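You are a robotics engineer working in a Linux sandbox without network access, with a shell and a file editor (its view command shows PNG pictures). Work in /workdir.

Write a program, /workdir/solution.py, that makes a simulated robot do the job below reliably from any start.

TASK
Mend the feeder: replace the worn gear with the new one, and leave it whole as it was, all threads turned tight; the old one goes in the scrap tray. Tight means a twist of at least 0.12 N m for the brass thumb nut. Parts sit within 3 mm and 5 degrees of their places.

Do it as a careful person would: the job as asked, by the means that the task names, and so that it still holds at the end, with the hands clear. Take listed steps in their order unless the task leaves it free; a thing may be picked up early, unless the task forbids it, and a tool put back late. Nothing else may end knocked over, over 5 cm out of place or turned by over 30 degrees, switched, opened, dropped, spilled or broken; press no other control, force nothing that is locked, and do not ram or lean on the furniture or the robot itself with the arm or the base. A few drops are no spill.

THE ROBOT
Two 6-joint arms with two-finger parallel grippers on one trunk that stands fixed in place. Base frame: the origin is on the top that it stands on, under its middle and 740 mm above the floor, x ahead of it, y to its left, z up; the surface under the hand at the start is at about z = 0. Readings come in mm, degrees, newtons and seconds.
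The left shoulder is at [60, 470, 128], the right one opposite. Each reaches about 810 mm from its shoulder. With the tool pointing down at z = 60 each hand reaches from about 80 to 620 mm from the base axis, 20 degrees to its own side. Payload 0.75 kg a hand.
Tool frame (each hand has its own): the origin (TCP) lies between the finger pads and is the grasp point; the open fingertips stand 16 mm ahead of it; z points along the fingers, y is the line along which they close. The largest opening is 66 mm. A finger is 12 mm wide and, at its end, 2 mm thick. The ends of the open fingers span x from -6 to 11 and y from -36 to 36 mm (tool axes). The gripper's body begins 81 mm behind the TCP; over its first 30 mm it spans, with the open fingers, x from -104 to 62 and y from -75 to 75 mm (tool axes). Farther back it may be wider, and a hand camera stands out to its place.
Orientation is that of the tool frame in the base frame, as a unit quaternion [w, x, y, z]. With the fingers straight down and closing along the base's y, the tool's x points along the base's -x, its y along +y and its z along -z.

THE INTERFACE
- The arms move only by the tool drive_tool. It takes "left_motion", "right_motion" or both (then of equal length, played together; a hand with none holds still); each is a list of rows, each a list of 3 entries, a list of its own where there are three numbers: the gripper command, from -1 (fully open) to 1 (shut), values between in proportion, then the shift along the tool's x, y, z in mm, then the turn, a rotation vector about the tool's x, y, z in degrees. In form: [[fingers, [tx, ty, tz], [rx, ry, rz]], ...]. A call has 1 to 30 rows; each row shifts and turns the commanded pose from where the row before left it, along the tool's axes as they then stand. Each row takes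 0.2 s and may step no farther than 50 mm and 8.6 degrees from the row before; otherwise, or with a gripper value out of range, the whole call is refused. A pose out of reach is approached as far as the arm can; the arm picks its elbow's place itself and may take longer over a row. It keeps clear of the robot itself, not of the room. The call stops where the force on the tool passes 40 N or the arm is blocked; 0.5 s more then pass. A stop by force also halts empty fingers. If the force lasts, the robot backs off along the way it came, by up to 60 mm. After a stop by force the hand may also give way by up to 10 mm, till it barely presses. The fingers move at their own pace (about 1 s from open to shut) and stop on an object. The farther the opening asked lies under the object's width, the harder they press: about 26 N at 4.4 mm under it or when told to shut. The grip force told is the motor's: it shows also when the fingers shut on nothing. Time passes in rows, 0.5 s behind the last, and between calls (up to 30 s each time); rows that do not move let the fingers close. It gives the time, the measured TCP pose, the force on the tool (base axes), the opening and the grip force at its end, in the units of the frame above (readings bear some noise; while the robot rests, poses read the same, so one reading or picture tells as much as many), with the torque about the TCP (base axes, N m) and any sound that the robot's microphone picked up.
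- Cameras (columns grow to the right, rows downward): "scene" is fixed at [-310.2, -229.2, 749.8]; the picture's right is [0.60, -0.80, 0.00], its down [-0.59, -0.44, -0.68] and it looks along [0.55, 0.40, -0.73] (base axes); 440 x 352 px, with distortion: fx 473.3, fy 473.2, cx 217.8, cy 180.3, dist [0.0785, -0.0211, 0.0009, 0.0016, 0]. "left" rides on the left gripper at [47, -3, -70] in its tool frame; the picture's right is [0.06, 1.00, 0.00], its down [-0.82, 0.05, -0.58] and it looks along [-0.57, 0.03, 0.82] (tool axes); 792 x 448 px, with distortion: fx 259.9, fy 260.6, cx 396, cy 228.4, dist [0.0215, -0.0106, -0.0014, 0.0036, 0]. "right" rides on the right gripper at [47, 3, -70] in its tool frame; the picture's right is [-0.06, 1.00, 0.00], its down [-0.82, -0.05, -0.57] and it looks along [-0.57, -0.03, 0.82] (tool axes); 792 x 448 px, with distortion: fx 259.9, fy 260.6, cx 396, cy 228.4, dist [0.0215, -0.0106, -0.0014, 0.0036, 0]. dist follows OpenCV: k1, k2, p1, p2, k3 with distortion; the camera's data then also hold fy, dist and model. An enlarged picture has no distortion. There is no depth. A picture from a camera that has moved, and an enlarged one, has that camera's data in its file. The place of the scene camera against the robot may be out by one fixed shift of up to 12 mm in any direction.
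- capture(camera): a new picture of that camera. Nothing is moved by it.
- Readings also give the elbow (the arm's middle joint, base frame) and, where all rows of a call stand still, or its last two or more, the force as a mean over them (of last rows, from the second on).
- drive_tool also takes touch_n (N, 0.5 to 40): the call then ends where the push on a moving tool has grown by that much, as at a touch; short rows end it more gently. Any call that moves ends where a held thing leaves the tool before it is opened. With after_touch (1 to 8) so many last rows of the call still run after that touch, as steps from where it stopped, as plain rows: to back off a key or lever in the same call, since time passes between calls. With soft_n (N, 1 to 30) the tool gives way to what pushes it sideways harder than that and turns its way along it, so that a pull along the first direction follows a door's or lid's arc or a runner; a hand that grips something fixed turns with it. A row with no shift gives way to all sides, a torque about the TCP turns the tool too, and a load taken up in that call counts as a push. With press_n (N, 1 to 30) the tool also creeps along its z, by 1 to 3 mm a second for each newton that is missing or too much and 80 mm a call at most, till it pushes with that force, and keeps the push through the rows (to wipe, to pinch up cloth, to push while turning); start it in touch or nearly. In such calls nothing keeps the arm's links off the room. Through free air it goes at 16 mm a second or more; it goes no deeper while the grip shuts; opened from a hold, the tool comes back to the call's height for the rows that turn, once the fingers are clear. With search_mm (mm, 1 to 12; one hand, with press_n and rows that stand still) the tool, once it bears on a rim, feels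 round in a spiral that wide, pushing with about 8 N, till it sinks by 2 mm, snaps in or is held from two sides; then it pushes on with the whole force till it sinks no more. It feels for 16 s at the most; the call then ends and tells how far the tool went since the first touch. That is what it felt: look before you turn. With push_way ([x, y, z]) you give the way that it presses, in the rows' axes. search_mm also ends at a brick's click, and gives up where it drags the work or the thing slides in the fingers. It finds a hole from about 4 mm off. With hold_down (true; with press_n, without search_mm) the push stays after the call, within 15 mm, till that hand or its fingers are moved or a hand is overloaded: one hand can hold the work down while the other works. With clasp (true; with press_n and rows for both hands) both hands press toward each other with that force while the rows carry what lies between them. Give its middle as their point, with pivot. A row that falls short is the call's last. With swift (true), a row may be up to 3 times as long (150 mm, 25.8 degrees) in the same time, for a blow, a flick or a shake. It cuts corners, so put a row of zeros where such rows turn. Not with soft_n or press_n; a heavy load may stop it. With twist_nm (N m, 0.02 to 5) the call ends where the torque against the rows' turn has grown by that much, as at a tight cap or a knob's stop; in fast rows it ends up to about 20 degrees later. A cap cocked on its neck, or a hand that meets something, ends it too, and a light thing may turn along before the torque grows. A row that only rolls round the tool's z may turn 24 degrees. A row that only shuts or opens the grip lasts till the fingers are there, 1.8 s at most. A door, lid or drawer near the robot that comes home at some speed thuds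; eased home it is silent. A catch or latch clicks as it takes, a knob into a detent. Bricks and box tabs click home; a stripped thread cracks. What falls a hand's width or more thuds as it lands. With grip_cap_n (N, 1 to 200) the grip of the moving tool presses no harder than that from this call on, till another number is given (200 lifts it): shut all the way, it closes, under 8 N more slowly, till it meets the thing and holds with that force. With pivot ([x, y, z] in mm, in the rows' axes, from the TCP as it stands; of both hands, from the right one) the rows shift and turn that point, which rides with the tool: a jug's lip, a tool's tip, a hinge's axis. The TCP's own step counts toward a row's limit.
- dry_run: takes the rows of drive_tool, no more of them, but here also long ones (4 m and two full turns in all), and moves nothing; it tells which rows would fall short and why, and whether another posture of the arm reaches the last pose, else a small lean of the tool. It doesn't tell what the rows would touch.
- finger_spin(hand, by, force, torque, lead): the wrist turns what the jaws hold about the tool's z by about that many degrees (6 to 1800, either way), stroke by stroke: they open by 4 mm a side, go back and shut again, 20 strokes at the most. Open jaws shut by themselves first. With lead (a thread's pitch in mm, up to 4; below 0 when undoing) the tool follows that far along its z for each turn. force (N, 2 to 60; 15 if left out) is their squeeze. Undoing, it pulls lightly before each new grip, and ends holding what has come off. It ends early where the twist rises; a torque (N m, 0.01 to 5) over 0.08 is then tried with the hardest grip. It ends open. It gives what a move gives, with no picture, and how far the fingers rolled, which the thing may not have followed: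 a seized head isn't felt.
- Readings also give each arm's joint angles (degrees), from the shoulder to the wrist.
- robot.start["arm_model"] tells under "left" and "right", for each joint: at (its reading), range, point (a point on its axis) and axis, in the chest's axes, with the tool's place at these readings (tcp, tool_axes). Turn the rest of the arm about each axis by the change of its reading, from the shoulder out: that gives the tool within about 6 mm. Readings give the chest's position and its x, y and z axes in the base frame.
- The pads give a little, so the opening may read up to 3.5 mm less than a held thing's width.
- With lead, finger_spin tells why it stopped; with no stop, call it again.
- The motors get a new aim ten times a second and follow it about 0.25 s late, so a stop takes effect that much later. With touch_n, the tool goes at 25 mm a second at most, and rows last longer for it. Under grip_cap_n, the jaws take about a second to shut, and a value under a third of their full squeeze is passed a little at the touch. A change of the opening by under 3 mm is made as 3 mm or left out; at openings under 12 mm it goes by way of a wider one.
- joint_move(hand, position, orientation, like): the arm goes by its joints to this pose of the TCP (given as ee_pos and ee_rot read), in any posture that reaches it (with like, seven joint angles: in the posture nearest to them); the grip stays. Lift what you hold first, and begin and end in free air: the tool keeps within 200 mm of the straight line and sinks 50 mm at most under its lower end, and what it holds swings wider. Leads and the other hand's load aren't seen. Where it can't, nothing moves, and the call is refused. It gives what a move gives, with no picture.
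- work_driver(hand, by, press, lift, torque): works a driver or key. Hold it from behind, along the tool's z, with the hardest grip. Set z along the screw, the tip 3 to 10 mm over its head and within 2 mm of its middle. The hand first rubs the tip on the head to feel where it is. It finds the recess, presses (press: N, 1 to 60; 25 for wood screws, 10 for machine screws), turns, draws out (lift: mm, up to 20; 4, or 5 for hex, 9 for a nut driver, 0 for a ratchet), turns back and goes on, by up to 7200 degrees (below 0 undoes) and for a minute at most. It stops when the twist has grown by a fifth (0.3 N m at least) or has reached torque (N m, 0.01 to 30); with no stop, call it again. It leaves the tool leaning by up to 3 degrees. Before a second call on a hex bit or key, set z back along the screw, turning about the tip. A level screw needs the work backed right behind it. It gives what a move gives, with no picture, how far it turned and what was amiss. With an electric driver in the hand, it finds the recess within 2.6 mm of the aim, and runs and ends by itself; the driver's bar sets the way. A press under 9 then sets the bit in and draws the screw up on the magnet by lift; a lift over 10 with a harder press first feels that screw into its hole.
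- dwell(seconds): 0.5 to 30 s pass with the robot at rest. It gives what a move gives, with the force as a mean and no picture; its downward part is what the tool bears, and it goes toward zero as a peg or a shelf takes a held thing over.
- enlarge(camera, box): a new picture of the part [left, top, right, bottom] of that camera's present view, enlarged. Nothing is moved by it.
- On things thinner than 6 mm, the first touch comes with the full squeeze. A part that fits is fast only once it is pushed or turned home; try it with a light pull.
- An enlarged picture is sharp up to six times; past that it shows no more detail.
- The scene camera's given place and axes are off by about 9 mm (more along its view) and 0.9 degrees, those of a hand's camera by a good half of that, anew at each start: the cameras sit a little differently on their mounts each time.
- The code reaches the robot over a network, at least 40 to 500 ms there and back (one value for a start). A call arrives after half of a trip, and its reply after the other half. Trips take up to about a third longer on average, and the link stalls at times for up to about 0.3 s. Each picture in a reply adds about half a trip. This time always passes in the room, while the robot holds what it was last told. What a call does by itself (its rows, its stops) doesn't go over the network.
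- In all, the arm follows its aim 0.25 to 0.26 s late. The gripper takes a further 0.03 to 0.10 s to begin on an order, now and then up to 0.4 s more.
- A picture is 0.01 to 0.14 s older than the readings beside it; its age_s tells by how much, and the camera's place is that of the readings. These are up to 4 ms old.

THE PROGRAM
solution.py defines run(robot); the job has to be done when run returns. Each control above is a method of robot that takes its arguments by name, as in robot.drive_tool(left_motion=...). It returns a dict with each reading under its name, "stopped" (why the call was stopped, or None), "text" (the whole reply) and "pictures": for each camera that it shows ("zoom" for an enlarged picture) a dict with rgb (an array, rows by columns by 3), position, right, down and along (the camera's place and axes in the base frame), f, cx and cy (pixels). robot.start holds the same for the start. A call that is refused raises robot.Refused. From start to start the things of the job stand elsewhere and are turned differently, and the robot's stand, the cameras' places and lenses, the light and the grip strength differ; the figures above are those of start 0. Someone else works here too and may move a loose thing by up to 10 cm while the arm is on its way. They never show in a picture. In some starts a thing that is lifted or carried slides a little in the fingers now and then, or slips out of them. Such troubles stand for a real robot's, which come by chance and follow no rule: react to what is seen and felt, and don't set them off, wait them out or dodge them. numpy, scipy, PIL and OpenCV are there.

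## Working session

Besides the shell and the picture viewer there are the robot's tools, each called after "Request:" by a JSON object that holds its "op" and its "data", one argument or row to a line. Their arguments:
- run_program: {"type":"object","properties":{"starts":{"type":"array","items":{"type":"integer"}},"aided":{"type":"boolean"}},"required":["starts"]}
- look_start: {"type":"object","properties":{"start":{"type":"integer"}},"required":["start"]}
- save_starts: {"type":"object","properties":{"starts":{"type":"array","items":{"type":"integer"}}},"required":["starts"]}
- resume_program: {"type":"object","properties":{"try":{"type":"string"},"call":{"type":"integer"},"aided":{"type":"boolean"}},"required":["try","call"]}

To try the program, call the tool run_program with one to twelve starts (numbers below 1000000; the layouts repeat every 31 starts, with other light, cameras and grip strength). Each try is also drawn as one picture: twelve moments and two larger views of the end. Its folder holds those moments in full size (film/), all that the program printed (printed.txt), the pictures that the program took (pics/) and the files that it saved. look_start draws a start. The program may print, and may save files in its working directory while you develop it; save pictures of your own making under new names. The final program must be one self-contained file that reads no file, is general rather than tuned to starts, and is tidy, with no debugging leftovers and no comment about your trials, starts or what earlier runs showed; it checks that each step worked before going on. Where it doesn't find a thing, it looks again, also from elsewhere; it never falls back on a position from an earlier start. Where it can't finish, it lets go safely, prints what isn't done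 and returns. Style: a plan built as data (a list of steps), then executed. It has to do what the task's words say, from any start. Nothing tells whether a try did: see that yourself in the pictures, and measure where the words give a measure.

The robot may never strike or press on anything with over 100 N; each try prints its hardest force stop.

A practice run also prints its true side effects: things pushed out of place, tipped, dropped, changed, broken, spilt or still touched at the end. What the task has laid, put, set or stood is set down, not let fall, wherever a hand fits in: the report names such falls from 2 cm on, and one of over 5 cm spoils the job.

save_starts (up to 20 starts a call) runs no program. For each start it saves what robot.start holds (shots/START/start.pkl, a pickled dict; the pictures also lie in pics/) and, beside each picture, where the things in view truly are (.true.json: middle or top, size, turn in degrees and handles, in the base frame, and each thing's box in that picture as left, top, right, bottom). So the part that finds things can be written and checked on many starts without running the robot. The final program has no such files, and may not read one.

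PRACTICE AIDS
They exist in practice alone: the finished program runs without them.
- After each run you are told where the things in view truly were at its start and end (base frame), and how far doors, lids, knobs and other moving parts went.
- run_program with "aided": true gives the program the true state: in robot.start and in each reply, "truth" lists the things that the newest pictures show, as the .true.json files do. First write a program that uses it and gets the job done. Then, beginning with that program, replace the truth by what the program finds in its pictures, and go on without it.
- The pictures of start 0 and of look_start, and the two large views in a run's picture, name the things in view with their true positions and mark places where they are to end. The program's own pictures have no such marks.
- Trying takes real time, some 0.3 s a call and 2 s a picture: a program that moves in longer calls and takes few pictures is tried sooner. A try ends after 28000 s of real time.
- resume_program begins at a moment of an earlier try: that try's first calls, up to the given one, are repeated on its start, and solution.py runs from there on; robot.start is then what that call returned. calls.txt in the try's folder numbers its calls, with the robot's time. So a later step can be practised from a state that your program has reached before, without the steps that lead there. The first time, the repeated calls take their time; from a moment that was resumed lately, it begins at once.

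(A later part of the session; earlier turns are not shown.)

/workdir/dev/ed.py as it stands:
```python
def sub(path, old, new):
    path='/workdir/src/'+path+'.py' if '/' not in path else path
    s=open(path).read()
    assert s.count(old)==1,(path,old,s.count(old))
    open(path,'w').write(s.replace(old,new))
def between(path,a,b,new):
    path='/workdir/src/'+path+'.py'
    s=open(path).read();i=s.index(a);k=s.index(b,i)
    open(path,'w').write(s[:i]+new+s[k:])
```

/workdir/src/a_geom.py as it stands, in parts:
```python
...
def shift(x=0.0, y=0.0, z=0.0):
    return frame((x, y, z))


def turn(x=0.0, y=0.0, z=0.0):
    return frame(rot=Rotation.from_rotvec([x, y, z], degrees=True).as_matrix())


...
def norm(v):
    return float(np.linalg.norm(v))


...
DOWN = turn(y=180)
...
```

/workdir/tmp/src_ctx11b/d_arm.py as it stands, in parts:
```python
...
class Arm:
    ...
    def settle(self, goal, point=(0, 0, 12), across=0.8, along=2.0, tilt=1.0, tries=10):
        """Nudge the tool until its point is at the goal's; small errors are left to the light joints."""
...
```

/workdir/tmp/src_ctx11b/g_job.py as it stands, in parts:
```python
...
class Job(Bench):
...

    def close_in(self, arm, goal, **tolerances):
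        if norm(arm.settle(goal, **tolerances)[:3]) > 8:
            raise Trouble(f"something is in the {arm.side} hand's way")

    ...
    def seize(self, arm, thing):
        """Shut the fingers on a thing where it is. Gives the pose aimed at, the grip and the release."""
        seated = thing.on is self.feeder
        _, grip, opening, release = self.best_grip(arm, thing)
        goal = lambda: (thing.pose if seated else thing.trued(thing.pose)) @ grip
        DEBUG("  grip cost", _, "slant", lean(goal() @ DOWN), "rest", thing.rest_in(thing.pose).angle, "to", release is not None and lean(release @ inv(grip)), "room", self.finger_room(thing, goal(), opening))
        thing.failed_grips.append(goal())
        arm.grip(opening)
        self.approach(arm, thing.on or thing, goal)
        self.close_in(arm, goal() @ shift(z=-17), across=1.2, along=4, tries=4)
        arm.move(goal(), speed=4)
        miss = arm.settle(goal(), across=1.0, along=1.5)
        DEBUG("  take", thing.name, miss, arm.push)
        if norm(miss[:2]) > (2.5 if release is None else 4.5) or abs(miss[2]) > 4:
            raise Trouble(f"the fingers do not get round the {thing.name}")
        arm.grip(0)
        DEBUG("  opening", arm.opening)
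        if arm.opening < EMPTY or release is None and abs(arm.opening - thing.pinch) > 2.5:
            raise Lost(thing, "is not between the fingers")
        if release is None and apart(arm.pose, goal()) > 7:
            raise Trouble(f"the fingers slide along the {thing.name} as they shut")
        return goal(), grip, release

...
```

```bash
cd /workdir; cat src/e_see.py
```

```text
# ---------------------------------------------------------------- the things and where they are

PADS = shift(2.7, 0, 12.6)           # the middle of the fingers' ends in the tool's frame
TUMBLES = [(25, 60), (50, 36), (75, 30), (105, 30), (130, 36), (155, 60)]        # tips, and steps of spin, all round


class Rest:
    """A way for a thing to lie: turned by spin, then tipped by an angle about the x axis of its place.

    The pads take it at a point where it is so wide. To tip it back they close along that axis or, with the hand at
    a given slant, across it; a small thing can be shifted from any side. Each grip comes with the hand's orientation
    for setting it down."""

    def __init__(self, shape, angle, point=None, width=0, spin=0, across=None):
        self.angle, self.width, self.pose = angle, width, lying(shape, turn(x=angle) @ turn(z=spin))
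        self.centre, self.height = apply(self.pose, shape.middle), apply(self.pose, shape.points)[:, 2].mean()
        self.grips = []
        tipping = (90, 270) if across is None else (0, 180)
        for yaw in () if point is None else range(0, 360, 30) if angle % 180 and shape.size < 30 else tipping:
            for pitch in (-33, -16, 0, 16, 32, 44):
                hand = turn(x=across or 0) @ turn(z=yaw) @ DOWN @ turn(y=pitch)
                grip = inv(self.pose) @ shift(*apply(self.pose, point)) @ hand @ inv(PADS)
                backs = np.linspace(angle, 0, angle // 2 + 1) if yaw in tipping else [0]
                releases = [turn(x=-back) @ hand for back in backs]
                clear = [release for release in releases
                         if apply(lying(shape, release @ inv(grip)) @ grip, BODY)[:, 2].min() > 12]
                if clear and apply(self.pose @ grip, BODY)[:, 2].min() > 18:
                    self.grips.append((grip, clear[0]))

    def twin(self, spin):
        """The same for a thing that is turned about its own axis by an angle that does not show."""
        twin = copy(self)
        twin.pose = self.pose @ turn(z=spin)
        twin.grips = [(turn(z=-spin) @ grip, release) for grip, release in self.grips]
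        return twin


class Thing:
    """A thing rides on the feeder, on an arm or on nothing; local is its pose on that."""

    def __init__(self, name, shape, colour=None, period=360, seat=None, grip=None, pinch=0.0, peg=0.0,
                 rests=((0,),), leanings=(), mark=None):
        self.name, self.shape, self.colour, self.mark = name, shape, colour, mark
        self.period = period            # it looks the same after this turn; 0 if it is round
        self.seat = seat                # its place in the feeder
        self.grip = grip                # the tool's pose on it
        self.pinch = pinch              # the opening that is read when it is held
        self.peg = peg                  # height over its seat at which it meets its peg
        rests, leanings = ([Rest(shape, *way) for way in ways] for ways in (rests, leanings))
        spins = range(0, 360, period or 30)
        self.distinct = [rest for rest in rests if not (mark and rest.angle == 180)]        # by their outlines
        self.stable = [rest.twin(spin) for rest in rests for spin in spins]
        self.rests = self.stable + [rest.twin(spin) for rest in leanings for spin in spins]
        self.long = bool(leanings)      # it may lean on something; if it has no colour, all such poses are tried
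        self.tumbles = [Rest(shape, angle, spin=spin - 45)
                        for angle, step in TUMBLES for spin in range(0, period, step) if self.long and not colour]
        self.middle, self.long_axis = shape.middle, np.eye(3)[np.ptp(shape.corners, axis=0).argmax()]
        self.radius = np.linalg.norm((shape.corners - self.middle)[:, :2], axis=1).max()
        self.on, self.local = None, None
        self.found_at = None            # its pose when it was last searched for
        self.release = None             # if it was taken up tumbled, the hand's orientation for setting it down
        self.cramped = None             # the arm that has had no room to tip it back
        self.board = np.zeros((0, 3))   # points of the spares board beside it
        self.failed_grips = []          # poses from which the hand has missed it
        self.farther = 0.0              # how much farther from the camera it is in the hand than it looks

    @property
    def pose(self):
        return self.local if self.on is None else self.on.pose @ self.local

    @property
    def centre(self):
        return self.pose @ shift(*self.middle)

    @property
    def spot(self):
        """The point under its middle on which it lies."""
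        return np.r_[self.centre[:2, 3], apply(self.pose, self.shape.corners)[:, 2].min()]

    @property
    def stance(self):
        """The pose that it is to be given on a place while it is still held."""
        return np.eye(4) if self.release is None else lying(self.shape, self.release @ self.local)

    def put(self, on, pose):
        self.on, self.local = on, pose if on is None else inv(on.pose) @ pose

    def rest_in(self, pose):
        return min(self.rests, key=lambda rest: lean(pose @ inv(rest.pose)))

    def falls_to(self, pose):
        """The way in which it comes to lie if it is let go in this pose; it leaves a tall stance more easily."""
        return min(self.stable, key=lambda rest: lean(pose @ inv(rest.pose)) * rest.height ** 2)

    def trued(self, pose):
        """A measured pose, made level if it nearly is."""
        for rest in self.stable:
            place = pose @ inv(rest.pose)
            if lean(place) < 7:
                return level(place, place[2, 3]) @ rest.pose
        return pose

    def grips(self, pose):
        """The proper ways to hold it where it stands, in its own frame."""
        free = self.shape is NUT or not self.period and pose[2, 3] < 30
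        pads = shift(x=0 if self.shape is NUT else -PADS[0, 3])
        return [self.grip @ turn(z=spin) @ pads for spin in range(0, 360, 30 if free else 180)]

    def makeshifts(self, pose):
        """Other ways to take it up, as (grip, width, release); a long part that leans has those of all near rests."""
        tilts = {rest: lean(pose @ inv(rest.pose)) for rest in self.rests}
        limit = 60 if self.long and min(map(tilts.get, self.stable)) > 7 else min(tilts.values()) + 1
        return [(grip, rest.width, release) for rest in tilts if tilts[rest] < limit for grip, release in rest.grips]


def make_things():
    gear = dict(period=0, seat=shift(z=58), grip=shift(z=21.5) @ turn(z=90) @ DOWN, pinch=14.7, peg=14.1)
    gear_rests = [(0, (0, 0, 9), 16), (90, (0, 0, 7), 16), (180, (0, 0, 5), 16)]
    nut = dict(period=0, grip=shift(z=23) @ DOWN, pinch=23.3, peg=6.4, mark=BOSS,
               rests=[(0, (0, 0, 11), 24), (43, (0, 0, 10), 24), (90, (0, 0, 9.5), 24), (180, (0, 0, 6.5), 24)])
    lever = dict(seat=shift(20, 19, 58), grip=shift(0, -2.5, 29) @ turn(z=90) @ DOWN, pinch=11.1, peg=19.3,
                 rests=[(0, (0, -42, 15), 12), (57, (2, -42, 11.5), 23, 90, 10), (90, (-12.5, -19, 17.5), 14, -90),
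                        (180, (0, -42, 4), 12, -90, 0)],
                 leanings=[(90, (0, -2, 10), 12), (90, (0, -54, 10), 12, 180),
                           (90, (0, -2, 10), 20, 0, 0), (90, (0, -54, 10), 20, 180, 0),
                           (90, (0, -42, 10), 20, 90, 0), (90, (0, -42, 10), 20, -90, 0)])
    cover = dict(period=180, seat=shift(z=80), grip=shift(z=25.5) @ DOWN, pinch=12.8, peg=12.4,
                 rests=[(0, (0, 0, 14), 14, 90), (124, (25, 8, 3), 6, 0, 34), (180, (0, 0, 2), 30, 0, 0)],
                 leanings=[(40, (0, 0, 14.5), 26), (90, (33, 0, 3), 30, 90)])
    return [Thing("feeder", FEEDER, "teal"),
            Thing("scrap tray", TRAY, "red", 180),
            Thing("new gear", gear_shape("brass"), **gear, rests=gear_rests, mark=TEETH),
            Thing("worn gear", gear_shape("worn"), **gear, rests=gear_rests[:2]),
            Thing("lever", LEVER, "orange", **lever),
            Thing("cover", COVER, **cover, mark=KNOB),
            Thing("first nut", NUT, seat=shift(35, 0, 86), **nut),
            Thing("second nut", NUT, seat=shift(-35, 0, 86), **nut)]


class Shot:
    """An enlarged picture with the posture from which it was taken."""

    def __init__(self, arm, box):
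        self.arm, self.joints, self.fingers = arm, arm.joints, finger_shape(round(arm.opening * 2) / 2)
        self.view = View(arm.robot.enlarge(camera=arm.side, box=box)["pictures"]["zoom"])

    @classmethod
    def of(cls, arm, points, margin):
        """A shot that shows these points of the base frame with a margin (mm) round them."""
        lens, seen = arm.lens, apply(inv(arm.eye), points)
        pixels, rim = lens.project(seen), margin * lens.f / max(30, seen[:, 2].mean())
        low, high = np.clip(pixels.min(0) - rim, 0, lens.size), np.clip(pixels.max(0) + rim, 0, lens.size)
        half = lens.size / 2 * np.clip(((high - low) / lens.size).max(), 1 / 6, 0.98)
        middle = np.clip((low + high) / 2, half, lens.size - half)
        return cls(arm, np.r_[middle - half, middle + half].round().astype(int).tolist())

    @property
    def eye(self):
        return self.arm.forward(self.joints + self.arm.bias)[0] @ self.arm.camera

    def ground(self, pixels, z):
        """Where the rays through these pixels come down to the height z."""
        eye = self.eye
        rays = self.view.rays(pixels) @ eye[:3, :3].T
        return eye[:3, 3] + rays * (z - eye[2, 3]) / rays[..., 2:]

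    def coloured(self, rgb, colour):
        """Which of these values show a colour."""
        tints, wanted = tone(rgb)[..., 1:] - self.arm.table_tint, tone(COLOURS[colour][0])[1:]
        return (tints @ wanted > PALEST[colour] * wanted @ wanted) & (unit(tints) @ unit(wanted) > 0.92)

    def shows(self, points, colour):
        """Which of these points of the base frame are seen against a colour."""
        pixels = self.view.project(apply(inv(self.eye), points))
        return self.coloured(self.view.colours(pixels), colour) & self.view.inside(pixels)

    def colour_share(self, thing, seen, others):
        """How much of what should show the thing's colour does so."""
        view = self.view
        corners = view.project(apply(seen, thing.shape.corners))
        pixels = np.stack(np.meshgrid(*np.linspace(corners.min(0), corners.max(0), 24).T), -1).reshape(-1, 2)
        own = view.cast(pixels, [(thing.shape, seen), *others])[1] == MATERIALS.index(thing.colour)
        own &= view.inside(pixels)
        return (own & self.coloured(view.colours(pixels[None])[0], thing.colour)).sum() / max(1, own.sum())

    def board_beside(self, thing):
        """Points of the spares board's top near a thing that lies on the table, in the thing's frame."""
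        x, y = np.meshgrid(*[np.arange(-45, 46, 2.0)] * 2)
        points = thing.spot + np.stack([x, y, 0 * x + BOARD_HEIGHT], -1)
        pixels = self.view.project(apply(inv(self.eye), points))
        own = np.isfinite(self.view.cast(pixels.reshape(-1, 2), [(thing.shape, inv(self.eye) @ thing.pose)])[0])
        wood = self.shows(points, "wood") & ~own.reshape(x.shape)
        broad = cv2.morphologyEx(wood.astype(np.uint8), cv2.MORPH_OPEN, np.ones((5, 5))) > 0
        return apply(inv(thing.pose), points[broad & (thing.spot[2] < BOARD_HEIGHT / 2)])

    def spots(self, thing):
        """Places at which something of about the thing's colour or size stands out."""
        view = self.view
        scale = view.f / self.eye[2, 3] / 4
        small = cv2.resize(view.rgb, None, fx=0.25, fy=0.25, interpolation=cv2.INTER_AREA)
        if thing.colour:
            strength = self.coloured(small, thing.colour)
        else:
            calm = cv2.medianBlur(small, int(scale * 20) * 2 + 1)
            strength = (np.linalg.norm(tone(small) - tone(calm), axis=-1) / 0.25).clip(0, 1)
        strength = cv2.GaussianBlur(strength.astype(np.float32), (0, 0), 0.45 * thing.radius * scale)
        reach = int(0.7 * thing.radius * scale) * 2 + 1
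        peaks = strength >= cv2.dilate(strength, np.ones((reach, reach)))
        rows, columns = np.nonzero(peaks & (strength > (0.02 if thing.colour else 0.1)))
        pixels = np.c_[columns, rows][np.argsort(-strength[rows, columns])] * 4 + 1.5
        return [(x, y, z) for x, y, z in self.ground(pixels, thing.middle[2])
                if -90 < x < 420 and abs(y) < 480 and norm([x, y] - self.arm.shoulder[:2]) > 150]


def carve(thing, shots):
    """For either end first, poses of a long part along the space that shows its colour in all these pictures."""
    grid = np.stack(np.meshgrid(*[np.arange(-66, 67, 3.0)] * 3), -1) + [*thing.centre[:2, 3], 66]
    filled = np.all([shot.shows(grid.reshape(-1, len(grid), 3), thing.colour) for shot in shots], 0)
    lumps = label(filled.reshape(grid.shape[:3]))[0]
    points = grid[lumps == 1 + np.bincount(lumps.ravel(), minlength=2)[1:].argmax()]
    if len(points) < 100:
        return []
    axis = np.linalg.eigh(np.cov(points.T))[1][:, -1]
    along = frame(points.mean(0), Rotation.align_vectors([axis], [thing.long_axis])[0].as_matrix())
    return [[along @ turn(z=end) @ turn(*(roll * thing.long_axis)) @ shift(*-thing.middle)
             for roll in range(0, 360, 20)] for end in (0, 180)]


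def commonest_tint(shots):
    """The colour contrasts that most of these pictures' brighter parts have."""
    tones = np.vstack([tone(shot.view.smooth[::4, ::4]).reshape(-1, 3) for shot in shots])
    bins = np.linspace(-0.4, 0.4, 41)
    counts = np.histogram2d(*tones[tones[:, 0] > np.percentile(tones[:, 0], 25), 1:].T, [bins, bins])[0]
    return bins[list(np.unravel_index(cv2.GaussianBlur(counts, (0, 0), 1.5).argmax(), counts.shape))] + 0.01


class Chart:
    """Where the table top has been seen bare."""
    CELL = 4.0

    def __init__(self):
        x, y = np.meshgrid(np.arange(-60, 380, self.CELL), np.arange(-480, 481, self.CELL), indexing="ij")
        self.points = np.stack([x, y, 0 * x], -1)
        self.bare = np.zeros(x.shape, bool)
        self.low = self.bare.copy()                 # bare at the last overview, or taken by a known thing

    def note(self, shot, things):
        view = shot.view
        seen = apply(inv(shot.eye), self.points)
        pixels = view.project(seen)
        shown = view.inside(pixels, 2) & (seen[..., 2] > 10)
        for nudge in 8 * circle(1, n=4):
            shown[shown] = np.isinf(view.cast(pixels[shown] + nudge, things)[0])
        shown = cv2.erode(shown.astype(np.uint8), np.ones((3, 3))) > 0
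        tinted = np.linalg.norm(tone(view.colours(pixels))[..., 1:] - shot.arm.table_tint, axis=-1) > 0.2
        edged = view.sharpness(pixels, 0.7 * self.CELL * view.f / shot.eye[2, 3]) > 0.09
        self.bare[shown] = ~(tinted | edged)[shown]

    def cells(self, points):
        index = np.round((points[..., :2] - self.points[0, 0, :2]) / self.CELL).astype(int)
        return tuple(np.moveaxis(index.clip(0, np.array(self.bare.shape) - 1), -1, 0))

    def room(self, taken):
        """For each cell, how far the bare table reaches round it, short of the taken points."""
        bare = np.pad(self.bare[1:-1, 1:-1], 1).astype(np.uint8)
        bare[self.cells(taken)] = 0
        return cv2.distanceTransform(bare, cv2.DIST_L2, 5) * self.CELL

    def front(self, y, least):
        """The x at which the bare table ends ahead, within a finger's breadth of each y."""
        x = self.points[:, 0, 0]
        ends = x[(~self.low & (x >= least)[:, None] | (x == x[-1])[:, None]).argmax(0)]
        return np.interp(y, self.points[0, :, 1], minimum_filter1d(ends, 11))


def sharpen(view, shape, fit, spread, others, about):
    """A nut is found by its round outline, and then measured by its flutes."""
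    if shape is not NUT:
        return fit
    fits = [view.fit(FLUTED_NUT, fit[0] @ turn(z=angle), [*spread[:5], 4], others, (8, 5, 3, 2.5), about=about)
            for angle in (-5, 0, 5)]
    return max([fit] + fits, key=lambda fit: fit[1])


def right_way_up(view, thing, seen):
    """Of a pose and its flipped twin, the one that agrees with the thing's mark."""
    height, end, ratio, rippled, even = thing.mark
    flip = shift(z=height) @ turn(y=180) @ shift(z=-height)
    if end and abs(unit(inv(seen)[:3, 3])[2]) < 0.7:
        return seen
    if end * inv(seen)[2, 3] < 0:
        seen = seen @ flip
    x, y, _ = inv(seen)[:3, 3]
    facing = seen if thing.period else seen @ turn(z=np.degrees(np.arctan2(y, x)))
    DEBUG("  mark", view.ripple(rippled, facing) / view.ripple(even, facing))
    return seen if view.ripple(rippled, facing) > ratio * view.ripple(even, facing) else seen @ flip


def recede(seen, thing, distance):
    """A pose in a camera's frame, moved away along the line of sight to the thing's top."""
    return shift(*(distance * unit(apply(seen, thing.middle * [1, 1, 2])))) @ seen


def calibrate_camera(arm):
    """Find where the camera sits on the hand from the outline of the open fingers."""
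    given = inv(arm.camera)
    shot = Shot.of(arm, apply(arm.pose, [[0, -45, 16], [0, 45, 16], [0, 0, -20]]), 11)
    guesses = shot.view.sweep(shot.fingers, [shift(z=d) @ given for d in range(-21, 22, 3)], 150)[:5]
    tool, share, _ = max((shot.view.fit(shot.fingers, guess, [8, 8, 8, 0.3, 0.3, 0.3], prior=given)
                          for _, guess in guesses), key=lambda fit: fit[1])
    DEBUG("calib", share, twist(inv(tool) @ given), KEEP(shot, None, None))
    if share > 0.6:
        arm.camera = inv(tool)
    return share > 0.85


def learn_bias(arm, seen, covariance):
    """A thing that stands level on the table tells how the joints' readings are off."""
    pose = arm.eye @ seen
    tool, jacobian = arm.forward(arm.joints + arm.bias)
    jacobian[:3] += np.radians(np.cross(jacobian[3:].T, pose[:3, 3] - tool[:3, 3])).T
    miss, rows = Arm.gap(level(pose, 0), pose)[2:5], jacobian[2:5]
    axes = np.kron(np.eye(2), pose[:3, :3])
    noise = (axes @ covariance @ axes.T)[2:5, 2:5]
    spread = np.diag(arm.bias_spread ** 2)
    arm.bias = arm.bias + spread @ rows.T @ np.linalg.solve(rows @ spread @ rows.T + noise, miss)
    arm.bias_spread = np.maximum(0.5 * arm.bias_spread, [0.3, 0.3, 0.4, 0.5, 0.5, 0.3])
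```

```bash
cd /workdir; cat src/d_arm.py; tail -60 runs/054_start74/debug.txt | cut -c1-200
```

```text
# ---------------------------------------------------------------- one arm

JOINTS = [0, 1, 3, 4, 5, 6]          # the readings list a seventh joint that does not move
WIDEST = 66.0
EMPTY = 3.0                          # fingers that shut this far hold nothing
FINGERTIP = 16.1
FULL_GRIP = 200


class Trouble(Exception):
    """A step did not work out."""


class Unreachable(Trouble):
    """There is no way for an arm to a place."""


class Lost(Trouble):
    """A thing is not where it was thought to be."""

    def __init__(self, thing, how="is not to be seen"):
        super().__init__(f"the {thing.name} {how}")
        self.thing = thing


class Arm:
    """Kinematics and closed-loop motion. Poses are the tool's true ones, as far as the camera has told."""

    def __init__(self, robot, side):
        self.robot, self.side = robot, side
        self.sign = 1 if side == "left" else -1
        model = robot.start["arm_model"][side]
        self.zero, self.stops, self.pivots, self.axes = (
            np.array(model[key], float)[JOINTS] for key in ("at", "range", "point", "axis"))
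        self.axes = unit(self.axes)
        self.limits = self.stops + [4, -4]
        self.limits[2:5, 0], self.limits[3, 1] = (30, -100, 18), 100     # the elbow and the wrist stay bent one way
        self.chest = shift(*robot.start["chest position"])
        tool = Rotation.from_matrix(np.array(model["tool_axes"]).T).as_matrix()
        self.tool = frame(robot.start[side + "_ee_pos"] - self.chest[:3, 3], tool)
        self.shoulder = apply(self.chest, self.pivots[1])
        self.lens = View(robot.start["pictures"][side])
        self.camera = inv(self.chest @ self.tool) @ self.lens.pose       # in the tool's frame
        self.bias = np.zeros(6)                                          # true minus read joint angles
        self.bias_spread = np.array([1.0, 1.0, 1.5, 2.5, 2.5, 1.5])
        self.friction = np.array([0.1, 0.6, 0.4, 0.15, 0.15, 0.15])      # half width of the dead band at 400 mm
        self.slack = np.zeros(6)                                         # where the aim lies in that band
        self.sag = np.zeros(6)                                           # aim minus reading in the band's middle
        self.asked, self.held, self.table_tint = WIDEST, None, np.zeros(2)
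        self.read(robot.start)
        self.aim = self.joints.copy()

    def forward(self, joints):
        """The tool's pose at these joint angles, and its motion (mm, degrees) per degree of each."""
        T, axes, pivots = self.chest, [], []
        turns = Rotation.from_rotvec(self.axes * (joints - self.zero)[:, None], degrees=True).as_matrix()
        for axis, pivot, R in zip(self.axes, self.pivots, turns):
            axes.append(T[:3, :3] @ axis)
            pivots.append(apply(T, pivot))
            T = T @ frame(pivot - R @ pivot, R)
        T, axes = T @ self.tool, np.array(axes)
        return T, np.vstack([np.radians(np.cross(axes, T[:3, 3] - pivots)).T, axes.T])

    @staticmethod
    def gap(goal, pose):
        return np.r_[goal[:3, 3] - pose[:3, 3], rotvec(goal @ inv(pose))]

    def inverse(self, goal, joints):
        """Joint angles near the given ones that reach the goal, or None."""
        for _ in range(30):
            pose, jacobian = self.forward(joints)
            step = np.linalg.lstsq(jacobian, self.gap(goal, pose), rcond=None)[0]
            joints = joints + step * min(1, 25 / (np.abs(step[:5]).max() + 1e-9))
            if np.abs(step).max() < 1e-2:
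                return joints
        return None

    def posture(self, goal):
        """Joint angles within their ranges that reach the goal with the elbow up, or None."""
        way = goal[:3, 3] - self.shoulder
        joints = np.array([np.degrees(np.arctan2(-self.sign * way[1], way[0])), 15, 85, 0, 80, 0])
        joints[5] = -self.sign * heading(inv(self.forward(joints)[0]) @ goal)
        joints = self.inverse(goal, joints)
        if joints is None:
            return None
        joints[5] = wrap(joints[5])
        return joints if self.within(self.limits, joints) else None

    def within(self, limits, joints):
        return np.abs(np.clip(joints - self.bias, *limits.T) - (joints - self.bias)).max() < 1

    def read(self, reply):
        w, x, y, z = reply[self.side + "_ee_rot"]
        told = frame(reply[self.side + "_ee_pos"], Rotation.from_quat([x, y, z, w]).as_matrix())
        joints = np.array(reply[self.side + "_joint angles"])[JOINTS]
        pose, jacobian = self.forward(joints)
        self.joints = joints + np.linalg.lstsq(np.vstack([jacobian, np.eye(6)]),
                                               np.r_[self.gap(told, pose), np.zeros(6)], rcond=None)[0]
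        self.opening = reply[self.side + "_grip_width"]
        self.push = reply[self.side + "_force"][2]
        self.torque = told[:3, 2] @ reply[self.side + "_wrist_torque"]

    @property
    def pose(self):
        return self.forward(self.joints + self.bias)[0]

    @property
    def eye(self):
        return self.pose @ self.camera

    @property
    def load(self):
        """The shoulder's friction grows with the arm's extension."""
        return np.array([1, norm(self.pose[:2, 3] - self.shoulder[:2]) / 400, 1, 1, 1, 1])

    @property
    def play(self):
        return self.friction * self.load

    def above(self, goal, height, way=np.eye(3)[2]):
        """The goal raised by that height, or by as much of it as the arm reaches."""
        while height > 0 and self.posture(shift(*(height * way)) @ goal) is None:
            height -= 5
        return shift(*(max(0, height) * way)) @ goal

    def short_of(self, goal, distance):
        return self.above(goal, distance, -goal[:3, 2])

    def send(self, steps, aim, **options):
        """Play rows that end at this aim. Returns why the robot stopped early, if it did."""
        rows = [[1 - 2 * self.asked / WIDEST, step[:3], step[3:]] for step in np.round(steps, 4).tolist()]
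        joints = self.joints
        reply = self.robot.drive_tool(**{self.side + "_motion": rows}, **options)
        self.read(reply)
        self.slack = np.clip(self.slack + (aim - self.aim) - (self.joints - joints), -self.play, self.play)
        self.aim = aim.copy()
        if reply["stopped"]:
            DEBUG("    STOPPED", reply["stopped"], self.pose[:3, 3])
            self.aim, self.slack = self.joints.copy(), np.zeros(6)
        elif "out of reach" in reply["text"]:                            # the remaining rows were not played
            self.aim, self.slack = self.joints + self.sag, np.zeros(6)
            raise Unreachable(f"a place is out of the {self.side} arm's reach")
        if self.held and self.opening < EMPTY:
            thing, self.held = self.held, None
            thing.put(None, thing.pose)
            raise Lost(thing, "slipped out of the fingers")
        return reply["stopped"]

    def drive(self, aims, **options):
        """Play joint aims, one a row where a row can go that far."""
        path, steps = [self.aim], []
        for aim in aims:
            last = path[-1]
            whole = twist(inv(self.forward(last)[0]) @ self.forward(aim)[0])
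            count = int(max(norm(whole[:3]) / 48, norm(whole[3:]) / 8.3)) + 1
            path += [last + (aim - last) * (k + 1) / count for k in range(count)]
        poses = [self.forward(aim)[0] for aim in path]
        steps = [twist(inv(a) @ b) for a, b in zip(poses, poses[1:])]
        for first in range(0, len(steps), 30):
            stopped = self.send(steps[first:first + 30], path[min(first + 30, len(steps))], **options)
            if stopped:
                return stopped
        return None

    def follow(self, path, **options):
        """Drive along read joint angles; each aim leads its joint by the friction's dead band."""
        aims, slack, previous, play = [], self.slack, self.joints, self.play
        for joints in path:
            change = joints - previous
            slack = slack + (np.sign(change) * play - slack) * (np.abs(change) / 0.12).clip(0, 1)
            aims.append(joints + (self.aim - self.joints) + (slack - self.slack))
            previous = joints
        return self.drive(aims, **options)

    def leg(self, joints, goal, speed):
        """Joint angles along the straight way to a goal, the wrist rolling whichever way round it can."""
        begin = self.forward(joints)[0]
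        way, change = goal[:3, 3] - begin[:3, 3], inv(begin) @ goal
        tilt = lean(change) * unit(np.cross([0, 0, 1], change[:3, 2]))
        nearest = heading(inv(turn(*tilt)) @ change)
        far = norm(way) > 50 or abs(nearest) > 10
        for spin in (nearest, nearest - 360 * np.sign(nearest))[:1 + far]:
            count, path = int(np.ceil(max(norm(way) / speed, norm([*tilt, spin]) / 7.5, 1))), [joints]
            for k in np.arange(1, count + 1) / count:
                path.append(self.inverse(shift(*(k * way)) @ begin @ turn(*(k * tilt)) @ turn(z=k * spin), path[-1]))
                if path[-1] is None or not self.within(self.stops, path[-1]):
                    break
            else:
                return path[1:]
        raise Unreachable(f"a place is out of the {self.side} arm's reach")

    def line(self, goals, speed):
        """Read joint angles along straight ways through the goals, at up to speed mm a row."""
        path = [self.joints + self.bias]
        for goal in goals:
            path += self.leg(path[-1], goal, speed)
        return [joints - self.bias for joints in path[1:]]

    def move(self, *goals, speed=30.0):
        if self.follow(self.line(goals, speed)):
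            raise Trouble(f"the {self.side} arm met something on its way")

    def rise(self, height, speed=6.0):
        self.move(shift(z=height) @ self.pose, speed=speed)

    def nod(self, depth):
        """Sink by the shoulder alone, which leaves the sticking joints of the wrist at rest."""
        drop = -self.forward(self.joints + self.bias)[1][2, 1]
        return self.follow([self.joints + [0, depth / drop, 0, 0, 0, 0]])

    def lower(self, depth, force=5.0, step=2.0):
        """Go down by that depth, or until something bears the hand with that force. True at a touch."""
        floor, free, short = self.pose[2, 3] - depth, None, 0.0
        while self.pose[2, 3] > floor:
            height = self.pose[2, 3]
            if self.nod(step) if depth < 12 else self.follow(self.line([shift(z=-step) @ self.pose], step)):
                return True
            sunk = height - self.pose[2, 3]
            short = max(0.0, short + step - sunk) if sunk < step / 2 else 0.0
            free = min(self.push, 6.0) if free is None else free
            DEBUG("    lower", self.pose[:3, 3], self.push)
            if (short > 0 and self.push > max(free, 2.0) + force) or self.push > free + 3 * force or short > 14:
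                return True
        return False

    def ease(self):
        """Take back the load that the joints have taken up since the tool was last settled in free air."""
        self.drive([self.joints + self.sag] * 2)
        self.slack = np.zeros(6)

    def settle(self, goal, point=(0, 0, 12), across=0.8, along=2.0, tilt=1.0, tries=10):
        """Nudge the tool until its point is at the goal's; small errors are left to the light joints."""
        start = self.aim - self.joints
        for attempt in range(tries + 1):
            pose, jacobian = self.forward(self.joints + self.bias)
            miss = self.gap(goal @ shift(*point), pose @ shift(*point))
            good = norm(miss[:2]) < across and abs(miss[2]) < along and norm(miss[3:]) < tilt
            blocked = (np.abs(self.aim - self.joints - start) > 2 * self.play + 1.0).any()
            if good or blocked or attempt == tries:
                self.sag = self.sag if blocked else self.aim - self.joints - self.slack
                DEBUG("    settle", attempt, "blocked" * int(blocked), miss) if not good else 0
                return miss
            jacobian[:3] += np.radians(np.cross(jacobian[3:].T, pose[:3, :3] @ point)).T
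            care = np.array([4 / across, 4 / across, 1.5 / along, 1 / tilt, 1 / tilt, 2 / tilt])
            effort = np.diag([0.5, 4, 2, 1, 0.5, 0.5])
            for frozen in ([1, 2], [1], []):
                free = [j for j in range(6) if j not in frozen]
                step = np.zeros(6)
                step[free] = np.linalg.lstsq(np.vstack([jacobian * care[:, None], 0.3 * effort])[:, free],
                                             np.r_[miss * care, np.zeros(6)], rcond=None)[0]
                left = miss - jacobian @ step
                if abs(left[2]) < 0.8 * along and norm(left[3:]) < 0.7 * tilt:
                    break
            if self.follow([self.joints + step] * 2):
                return self.gap(goal @ shift(*point), self.pose @ shift(*point))

    def roll(self, degrees, step=24.0, **options):
        """Turn the wrist alone, clockwise as seen from behind the tool."""
        count = int(abs(degrees) / (step + 1e-6)) + 1
        for rows in np.array_split(np.full(count, degrees / count), (count + 29) // 30):
            aim = self.aim - [0, 0, 0, 0, 0, self.sign * rows.sum()]
            stopped = self.send([[0, 0, 0, 0, 0, angle] for angle in rows], aim, **options)
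            if stopped:
                return stopped
        return None

    def grip(self, opening, force=FULL_GRIP):
        """Open or shut the fingers and wait until they stand still."""
        self.asked, self.held = opening, None
        self.drive([self.aim], grip_cap_n=force)

    def measure_friction(self):
        """Rock the joints to and fro in free air to find their dead bands."""
        middle, swing, lags = self.aim.copy(), np.array([1.0, 2.0, -2.0, 1.5, 1.5, 1.5]), []
        for way in (1, -1, 1, -1, 1):
            self.drive([self.aim + (middle + way * swing - self.aim) * k / 3 for k in (1, 2, 3, 3)])
            lags.append(way * np.sign(swing) * (self.aim - self.joints))
        self.friction = np.clip(0.9 * np.mean(lags[1:], 0) / self.load, 0.05, [0.3, 1.0, 0.9, 0.4, 0.4, 0.3])
        self.slack = np.sign(swing) * self.play
        DEBUG("friction", self.friction)
571     TEXT stops so far: 1, the hardest at 44 N
571   lever 6 0.88 [-0.23 -0.62  0.73  0.38  0.31 -0.27] at [186.74  29.46  79.53] #18
573     TEXT stops so far: 1, the hardest at 44 N
575     TEXT stops so far: 2, the hardest at 44 N | stopped in row 2 (left hand): the force on the tool passed its limit at 44 N (the readings are from after the stop); the commanded pose is now the m
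575     STOPPED stopped in row 2 (left hand): the force on the tool passed its limit at 44 N (the readings are from after the stop); the commanded pose is now the measured one [218.38  62.74  97.56]
575   take lever [-3.25 -0.52 -8.69  0.99  0.49  0.04] -0.60
576     TEXT stops so far: 2, the hardest at 44 N
578     TEXT stops so far: 2, the hardest at 44 N
579     TEXT stops so far: 2, the hardest at 44 N
579    found [201.5   53.97  69.88] lean 178.72 from feeder [-24.48  -2.96  69.88]
579   grip cost 570.12 slant 16.00 rest 180 to 132.00 room -4.14
580     TEXT stops so far: 2, the hardest at 44 N
584     TEXT stops so far: 2, the hardest at 44 N
584   lever 25 0.95 [-1.49  0.8   1.62 -0.24 -0.26  0.41] at [185.12  29.84  77.88] #19
586     TEXT stops so far: 2, the hardest at 44 N
587     TEXT stops so far: 2, the hardest at 44 N
588     TEXT stops so far: 2, the hardest at 44 N
589     TEXT stops so far: 2, the hardest at 44 N
589     settle 3  [ 2.9  -0.07 -1.93  0.12 -0.38  0.29]
589   lever 6 0.95 [ 0.02 -0.46  0.31 -0.22 -0.73 -0.11] at [185.45  30.17  77.58] #20
591     TEXT stops so far: 2, the hardest at 44 N
592     TEXT stops so far: 2, the hardest at 44 N
594     TEXT stops so far: 2, the hardest at 44 N
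594     settle 3 blocked [ 3.11  1.3  -5.59  1.56  0.28  0.27]
595     TEXT stops so far: 3, the hardest at 46 N | stopped in row 4 (left hand): the force on the tool passed its limit at 46 N (the readings are from after the stop); the commanded pose is now the m
595     STOPPED stopped in row 4 (left hand): the force on the tool passed its limit at 46 N (the readings are from after the stop); the commanded pose is now the measured one [202.27  53.36 107.23]
596     TEXT stops so far: 3, the hardest at 46 N
599     TEXT stops so far: 3, the hardest at 46 N
600     TEXT stops so far: 3, the hardest at 46 N
600    found [200.15  54.67  67.79] lean 179.23 from feeder [-25.7   -3.86  67.8 ]
600   grip cost 593.82 slant 33.00 rest 180 to 140.00 room -4.66
601     TEXT stops so far: 3, the hardest at 46 N
604     TEXT stops so far: 3, the hardest at 46 N
604   lever 25 0.96 [ 2.21 -1.05 -3.36  0.22  0.88 -0.22] at [187.8   29.46  80.94] #21
607     TEXT stops so far: 3, the hardest at 46 N
608     TEXT stops so far: 3, the hardest at 46 N
608   lever 6 0.93 [ 0.29 -0.01  0.44  0.02  0.44 -0.18] at [188.03  29.28  80.5 ] #22
610     TEXT stops so far: 3, the hardest at 46 N
612     TEXT stops so far: 3, the hardest at 46 N
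613     TEXT stops so far: 4, the hardest at 46 N | stopped in row 2 (left hand): the force on the tool passed its limit at 41 N (the readings are from after the stop); the commanded pose is now the m
613     STOPPED stopped in row 2 (left hand): the force on the tool passed its limit at 41 N (the readings are from after the stop); the commanded pose is now the measured one [223.59  67.78  94.43]
613   take lever [-4.74 -3.04 -5.57  0.55  0.12 -0.76] 0.40
614     TEXT stops so far: 4, the hardest at 46 N
616     TEXT stops so far: 4, the hardest at 46 N
617     TEXT stops so far: 4, the hardest at 46 N
617    found [202.77  53.76  70.71] lean 178.70 from feeder [-23.73  -1.91  70.71]
617   grip cost 565.06 slant 0.00 rest 180 to 128.00 room -2.28
619     TEXT stops so far: 4, the hardest at 46 N
622     TEXT stops so far: 4, the hardest at 46 N
622   lever 25 0.97 [-2.08  1.22  1.37  0.32 -0.3   0.39] at [185.68  29.72  79.07] #23
624     TEXT stops so far: 4, the hardest at 46 N
625     TEXT stops so far: 4, the hardest at 46 N
625   lever 6 0.94 [ 0.16 -0.04  0.45  0.4  -0.12 -0.  ] at [185.84  29.66  78.63] #24
627     TEXT stops so far: 4, the hardest at 46 N
628     TEXT stops so far: 4, the hardest at 46 N
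629     TEXT stops so far: 4, the hardest at 46 N
630     TEXT stops so far: 4, the hardest at 46 N
630     settle 4  [-0.61 -0.01 -4.38  0.93  0.6   0.02]
632     TEXT stops so far: 5, the hardest at 50 N | stopped in row 4 (left hand): the force on the tool passed its limit at 50 N (the readings are from after the stop); the commanded pose is now the m
632     STOPPED stopped in row 4 (left hand): the force on the tool passed its limit at 50 N (the readings are from after the stop); the commanded pose is now the measured one [212.61  59.44 109.59]
```

```bash
cd /workdir; cat dev/x11.py; cat dev/t26.py; cat dev/off.py; cat dev/xh.py; cat dev/xd.py; cat dev/x5.py
```

```text
# dev only: drop one part over the feeder again and again, and recover it
def truth_of(arm,key):
    r=arm.robot.capture(camera=arm.side)
    return [(t['centre'],t['yaw'],t['tilt']) for t in r.get('truth',[]) if key in t['name'] and 'centre' in t]
def run(robot):
  spy,job,first=begin(robot)
  try:
    name=PLAN[first][1];thing=job.things[name];rng=np.random.default_rng(int(CLOCK[0]*10)+SEED)
    for k in range(ROUNDS):
        mark(spy,job,first)
        def drop(job,thing):
            arm=job.hold(thing,job.feeder.pose@thing.seat)
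            dx,dy=rng.uniform(-1,1,2)*[30,22];z=rng.uniform(100,150)
            spins=[s for s in rng.permutation(12)*30 if job.cost(arm,job.feeder.pose@shift(dx,dy,z)@turn(z=s)@shift(*-thing.middle*[1,1,0])@inv(thing.local))<30]
            job.travel(arm,job.feeder.pose@shift(dx,dy,z)@turn(z=spins[0])@shift(*-thing.middle*[1,1,0])@inv(thing.local))
            if thing.shape is LEVER and rng.random()<.6:arm.drive([arm.aim]*3,grip_cap_n=1)
            DEBUG('!! DROP',name,dx,dy,z)
            pose=thing.pose;arm.grip(arm.opening+8);thing.put(None,pose)
            arm.rise(30);DEBUG('   truth',truth_of(arm,name.split()[-1]))
        if job.carry_out(drop,name):print('cannot drop');return
        t0=time.process_time();c0=CLOCK[0];done=[]
        def again(job,thing):
            if not done:done.append(1);raise Lost(thing,'was dropped')
            DEBUG('   found',thing.centre[:3,3],'lean',lean(thing.pose),'from feeder',(inv(job.feeder.pose)@thing.centre)[:3,3])
            job.set_aside(thing)
        bad=job.carry_out(again,name)
        print('round',k,'FAILED' if bad else 'ok','cpu %.0f'%(time.process_time()-t0),'s %.0f'%(CLOCK[0]-c0))
        if bad:return
    job.withdraw()
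  except Exception:
    print(traceback.format_exc()[-700:])
  finally:finish()
SEED=1;ROUNDS=5
_find=Job.find
def find(self,thing,fresh=True):
    try:return _find(self,thing,fresh)
    except Trouble as e:
        if 'cannot be found' in str(e):raise RuntimeError('not found')
        raise
Job.find=find
exec(open('t24.py').read().split('ims=[]')[0])
job=job_of('053_start74',7);L=load('053_start74');th=job.things['lever'];c=[17,19,20]
e=L[c[0]];arm=job.arms[e['h']=='right'];shots=[FS(L[i],arm) for i in c];shots[1]._eye=shots[2].eye@L[c[2]]['T']@inv(L[c[1]]['T'])
job.feeder.local=shots[0].eye@e['things']['feeder'];th.put(None,shots[0].eye@e['T'])
it=iter(shots[1:]);Shot.of=classmethod(lambda *a:next(it));job.watch=lambda *a:True;KEEP=lambda *a:''
import lib;lib.KEEP=KEEP
th.put(None,job.cross_check(arm,th,shots[0],[]))
print(th.centre[:3,3],th.spot,job.assembly().distance(apply(inv(job.feeder.pose)@th.pose,th.shape.points)))
for arm in job.arms:
    t=time.time();c,g,o,r=job.best_grip(arm,th)
    if g is not None:print(arm.side,c,o,lean(th.pose@g@DOWN),r is not None and lean(r@inv(g)),job.finger_room(th,th.pose@g,o),time.time()-t)
for g,w,r in th.makeshifts(th.pose):
  if lean(th.pose@g@DOWN)<45:print('   ',w,round(lean(th.pose@g@DOWN)),round(lean(r@inv(g))),round(job.finger_room(th,th.pose@g,w+11),1),round(job.cost(job.arms[0],th.pose@g),1),'self',round(th.shape.distance(apply(g,finger_points(w+11))),1))
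from lib import *
def DEBUG(*a):print(*a)
class FakeRobot:
    class Refused(Exception):pass
def job_of(run,step=None):
    S=pickle.load(open(f'/workdir/runs/{run}/state.pkl','rb'));r=FakeRobot();r.start=S['start'];job=Job(r)
    st=S['steps'][max(S['steps']) if step is None else step]['job']
    who=lambda n:None if n is None else job.things.get(n) or job.arms[n=='right']
    for a,d in zip(job.arms,st['arms']):d.pop('limits',0);vars(a).update(d);a.held=who(a.held)
    for n,(on,l) in st['things'].items():job.things[n].on=who(on);job.things[n].local=l
    job.chart.bare=st['bare'];job.chart.low=st.get('above',st['bare']).copy();job.feeder.found_at=st.get('found',job.feeder.local)
    return job
import pickle,time,traceback,os,glob
np.set_printoptions(precision=2,suppress=True,linewidth=200)
LOG=[];TRACE=[];STATE={};CLOCK=[0]
OUT=open('debug.txt','w')
def DEBUG(*a):
    print('%.0f'%CLOCK[0],*[('%.2f'%x if isinstance(x,(float,np.floating)) else x) for x in a],file=OUT,flush=True)
def KEEP(shot,thing,seen):
    a=shot.arm
    LOG.append(dict(tag=thing.name if thing else 'overview',t=CLOCK[0],h=a.side,rgb=cv2.imencode('.jpg',shot.view.rgb,[1,96])[1],f=shot.view.f,c=shot.view.centre,cam=a.camera,pose=a.pose,w=a.opening,T=seen,
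        things={t.name:inv(a.eye)@t.pose for t in JOB.placed()},held=a.held.name if a.held else None))
    return '#%d'%(len(LOG)-1)
def TRUTH(arm):
    if not AIDED:return ''
    r=arm.robot.capture(camera=arm.side)
    return [(t['name'][-8:],t['centre'],t['yaw'],t['tilt']) for t in r.get('truth',[]) if 'centre' in t and t['centre'][2]>40 and 'leaf' not in t['name']]
class Spy:
    def __init__(s,r):s.r=r;s.start=r.start;s.n=0;s.last=None;s.Refused=r.Refused
    def __getattr__(s,k):
        def f(**kw):
            r=getattr(s.r,k)(**kw);s.n+=1
            if 'clock' in r:
                CLOCK[0]=r['clock'];s.last=r
                for h in('left','right'):
                    if h+'_motion' in kw:
                        a=JOB.arms[h=='right'];m=kw[h+'_motion']
                        TRACE.append('%d t%.1f %s n%d g%.2f %s p%s q%s F%s T%s w%.1f/%.0f %s'%(s.n,r['clock'],h[0],len(m),m[0][0],np.sum([x[1]+x[2] for x in m],0).round(1).tolist(),r[h+'_ee_pos'],np.array(r[h+'_joint angles'])[JOINTS].tolist(),r[h+'_force'],r[h+'_wrist_torque'],r[h+'_grip_width'],r[h+'_grip_force'],r['stopped'] or ''))
                extra=[l for l in r['text'].split('\n') if not l.startswith(('left_','right_','chest','clock','left joints','right joints')) and l.strip()]
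                if extra and k!='capture':DEBUG('    TEXT',' | '.join(extra)[:300])
            return r
        return f
def snapshot(job):
    who=lambda o:None if o is None else o.side if isinstance(o,Arm) else o.name
    return dict(arms=[{k:(who(v) if k=='held' else v) for k,v in vars(a).items() if k not in('robot','lens','limits','stops')} for a in job.arms],
        things={n:(who(t.on),t.local) for n,t in job.things.items()},found=job.feeder.found_at,bare=job.chart.bare.copy(),above=job.chart.low.copy())
def restore(job,st):
    who=lambda n:None if n is None else job.things.get(n) or job.arms[n=='right']
    for a,d in zip(job.arms,st['arms']):d.pop('limits',0);vars(a).update(d);a.held=who(a.held)
    for n,(on,l) in st['things'].items():job.things[n].on=who(on);job.things[n].local=l
    job.chart.bare=st['bare'];job.chart.low=st.get('above',st['bare']).copy();job.feeder.found_at=st.get('found',job.feeder.local)
def begin(robot):
    global JOB,AIDED
    AIDED='truth' in robot.start;spy=Spy(robot);first=0;CLOCK[0]=robot.start['clock']
    if robot.start['clock']>1:
        best=None
        for f in glob.glob('/workdir/runs/*/state.pkl'):
            S=pickle.load(open(f,'rb'))
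            for i,st in S['steps'].items():
                d=abs(st['clock']-robot.start['clock'])+np.abs(np.array(st['q'])-np.r_[robot.start['left_joint angles'],robot.start['right_joint angles']]).max()
                if best is None or d<best[0]:best=(d,S,i,f)
        d,S,first,f=best;print('resume',f,first,d);spy.start=S['start'];JOB=Job(spy);restore(JOB,S['steps'][first]['job'])
        for a in JOB.arms:a.read(robot.start)
    else:JOB=Job(spy)
    STATE.update(start={k:v for k,v in spy.start.items() if k!='truth'},steps={})
    return spy,JOB,first
def mark(spy,job,i):
    r=spy.dwell(seconds=0.5)
    STATE['steps'][i]=dict(clock=r['clock'],q=np.r_[r['left_joint angles'],r['right_joint angles']],job=pickle.loads(pickle.dumps(snapshot(job))))
    DEBUG('== step',i,PLAN[i][0].__name__,PLAN[i][1:],'call',spy.n)
def finish():
    open('trace.txt','w').write('\n'.join(TRACE))
    pickle.dump(LOG,open('log.pkl','wb'));pickle.dump(STATE,open('state.pkl','wb'))
# dev only: let things fall on purpose to practise the recovery
DROP=dict(p=0.4,rng=None,rows=None,done=set())
_note=Job.note_held
def note_held(self,arm,thing,goal,grip,release=None):
    _note(self,arm,thing,goal,grip,release)
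    if DROP['rng'] is None:DROP['rng']=np.random.default_rng(int(abs(arm.zero).sum()*1000+CLOCK[0]*10))
    DROP['z']=arm.pose[2,3];key=(thing.name,max(STATE['steps'])>8)
    DROP['rows']=None
    if key not in DROP['done'] and DROP['rng'].random()<DROP['p']:
        DROP['rows']=int(DROP['rng'].integers(0,16))
    DROP['key']=key
Job.note_held=note_held
_drive=Arm.drive
def drive(self,aims,**o):
    if self.held and DROP['rows'] is not None:
        for k,aim in enumerate(aims):
            if self.forward(aim-self.aim+self.joints+self.bias)[0][2,3]>DROP['z']+14:DROP['rows']-=1
            if DROP['rows']<0:
                DROP['rows']=None;DROP['done'].add(DROP['key'])
                _drive(self,aims[:k+1],**o)
                DEBUG('!! DROP',self.held.name,'at',self.held.pose[:3,3])
                self.asked=self.opening+5;_drive(self,[self.aim]);self.asked=0
                return _drive(self,[self.aim])
    return _drive(self,aims,**o)
Arm.drive=drive
_print=print
def print(*a,**k):
    if 'file' not in k:DEBUG('!!',*a);_print('%.0f'%CLOCK[0],*a)
    else:_print(*a,**k)
def run(robot):
  spy,job,first=begin(robot)
  try:
    for i,step in list(enumerate(PLAN))[first:]:
        mark(spy,job,i)
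        if job.carry_out(*step):
            job.give_up();print('Not done from',i,step[0].__name__,step[1:]);return
    print('mended')
  except Exception:
    print(traceback.format_exc()[-700:])
  finally:finish()
```

```bash
cd /workdir; cp -r src tmp/src_ctx12a; PYTHONPATH=dev python3 - <<'E'
from ed import *
sub('e_see','''    lever = dict(seat=shift(20, 19, 58), grip=shift(0, -2.5, 29) @ turn(z=90) @ DOWN, pinch=11.1, peg=19.3,
                 rests=[(0, (0, -42, 15), 12), (57, (2, -42, 11.5), 23, 90, 10), (90, (-12.5, -19, 17.5), 14, -90),
                        (180, (0, -42, 4), 12, -90, 0)],
                 leanings=[(90, (0, -2, 10), 12), (90, (0, -54, 10), 12, 180),
                           (90, (0, -2, 10), 20, 0, 0), (90, (0, -54, 10), 20, 180, 0),
                           (90, (0, -42, 10), 20, 90, 0), (90, (0, -42, 10), 20, -90, 0)])
''','''    along = [[(0, (0, y, 15), 12), (57, (2, y, 11.5), 23, 90, 10), (180, (0, y, 4), 12, -90, 0),
              (90, (0, y, 10), 20, 90, 0), (90, (0, y, 10), 20, -90, 0)] for y in (-42, -55, -1)]
    lever = dict(seat=shift(20, 19, 58), grip=shift(0, -2.5, 29) @ turn(z=90) @ DOWN, pinch=11.1, peg=19.3,
                 rests=along[0][:3] + [(90, (-12.5, -19, 17.5), 14, -90)],
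                 leanings=[(90, (0, -2, 10), 12), (90, (0, -54, 10), 12, 180), (90, (0, -2, 10), 20, 0, 0),
                           (90, (0, -54, 10), 20, 180, 0), *along[0][3:], *along[1], *along[2][1:]])
''')
sub('g_job','''    def close_in(self, arm, goal, **tolerances):
        if norm(arm.settle(goal, **tolerances)[:3]) > 8:
''','''    def close_in(self, arm, goal, limit=8.0, **tolerances):
        if norm(arm.settle(goal, **tolerances)[:3]) > limit:
''')
sub('g_job','''        self.close_in(arm, goal() @ shift(z=-17), across=1.2, along=4, tries=4)
''','''        self.close_in(arm, goal() @ shift(z=-17), 8 if release is None else 5.5, across=1.2, along=4, tries=4)
''')
E
grep -n "distinct\|\.stable" src/*.py | cut -c1-170; cat dev/t23.py | head -30
```

```text
src/e_see.py:53:        self.distinct = [rest for rest in rests if not (mark and rest.angle == 180)]        # by their outlines
src/e_see.py:54:        self.stable = [rest.twin(spin) for rest in rests for spin in spins]
src/e_see.py:55:        self.rests = self.stable + [rest.twin(spin) for rest in leanings for spin in spins]
src/e_see.py:95:        return min(self.stable, key=lambda rest: lean(pose @ inv(rest.pose)) * rest.height ** 2)
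src/e_see.py:99:        for rest in self.stable:
src/e_see.py:114:        limit = 60 if self.long and min(map(tilts.get, self.stable)) > 7 else min(tilts.values()) + 1
src/f_bench.py:319:        poses = [shift(x, y) @ thing.distinct[0].pose for shot in self.shots for x, y, _ in shot.spots(thing)]
src/f_bench.py:324:        searches = [lambda: self.sightings(thing, thing.distinct[:1])]
src/f_bench.py:326:            searches += [lambda: self.sightings(thing, thing.distinct[1:]),
src/f_bench.py:327:                         lambda: self.sightings_at_feeder(thing, thing.distinct, PERCHES, 18),
src/f_bench.py:368:                   for rest in thing.distinct for reach in (slack, slack / 3)]
src/g_job.py:162:                hands = [rest.pose @ inv(thing.local) for rest in thing.stable]
from off import *
import time
job=job_of('051_start72',6)
L=pickle.load(open('/workdir/runs/051_start72/log.pkl','rb'))
e=L[81];eye=e['pose']@e['cam']
th=job.things['cover'];job.feeder.local=eye@e['things']['feeder'];th.put(None,eye@e['T'])
print(lean(th.pose),th.rest_in(th.pose).angle,twist(inv(job.feeder.pose)@th.pose))
for flip in(0,180):
  th.local=th.local@turn(z=flip)
  for arm in job.arms:
    t=time.time();c,g,o,r=job.best_grip(arm,th)
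    if g is not None:print(flip,arm.side,c,o,lean(th.pose@g@DOWN),r is not None and lean(r@inv(g)),job.finger_room(th,th.pose@g,o),time.time()-t)
for name in ('lever',):
  th=job.things[name]
  for r in th.rests:print(name,r.angle,r.width,[(round(lean(r.pose@g@DOWN)),round(lean(rel@inv(g))),th.falls_to(rel@inv(g)).angle,round(float(th.shape.distance(apply(g,finger_points(r.width+11)))),1)) for g,rel in r.grips[:6]])
```

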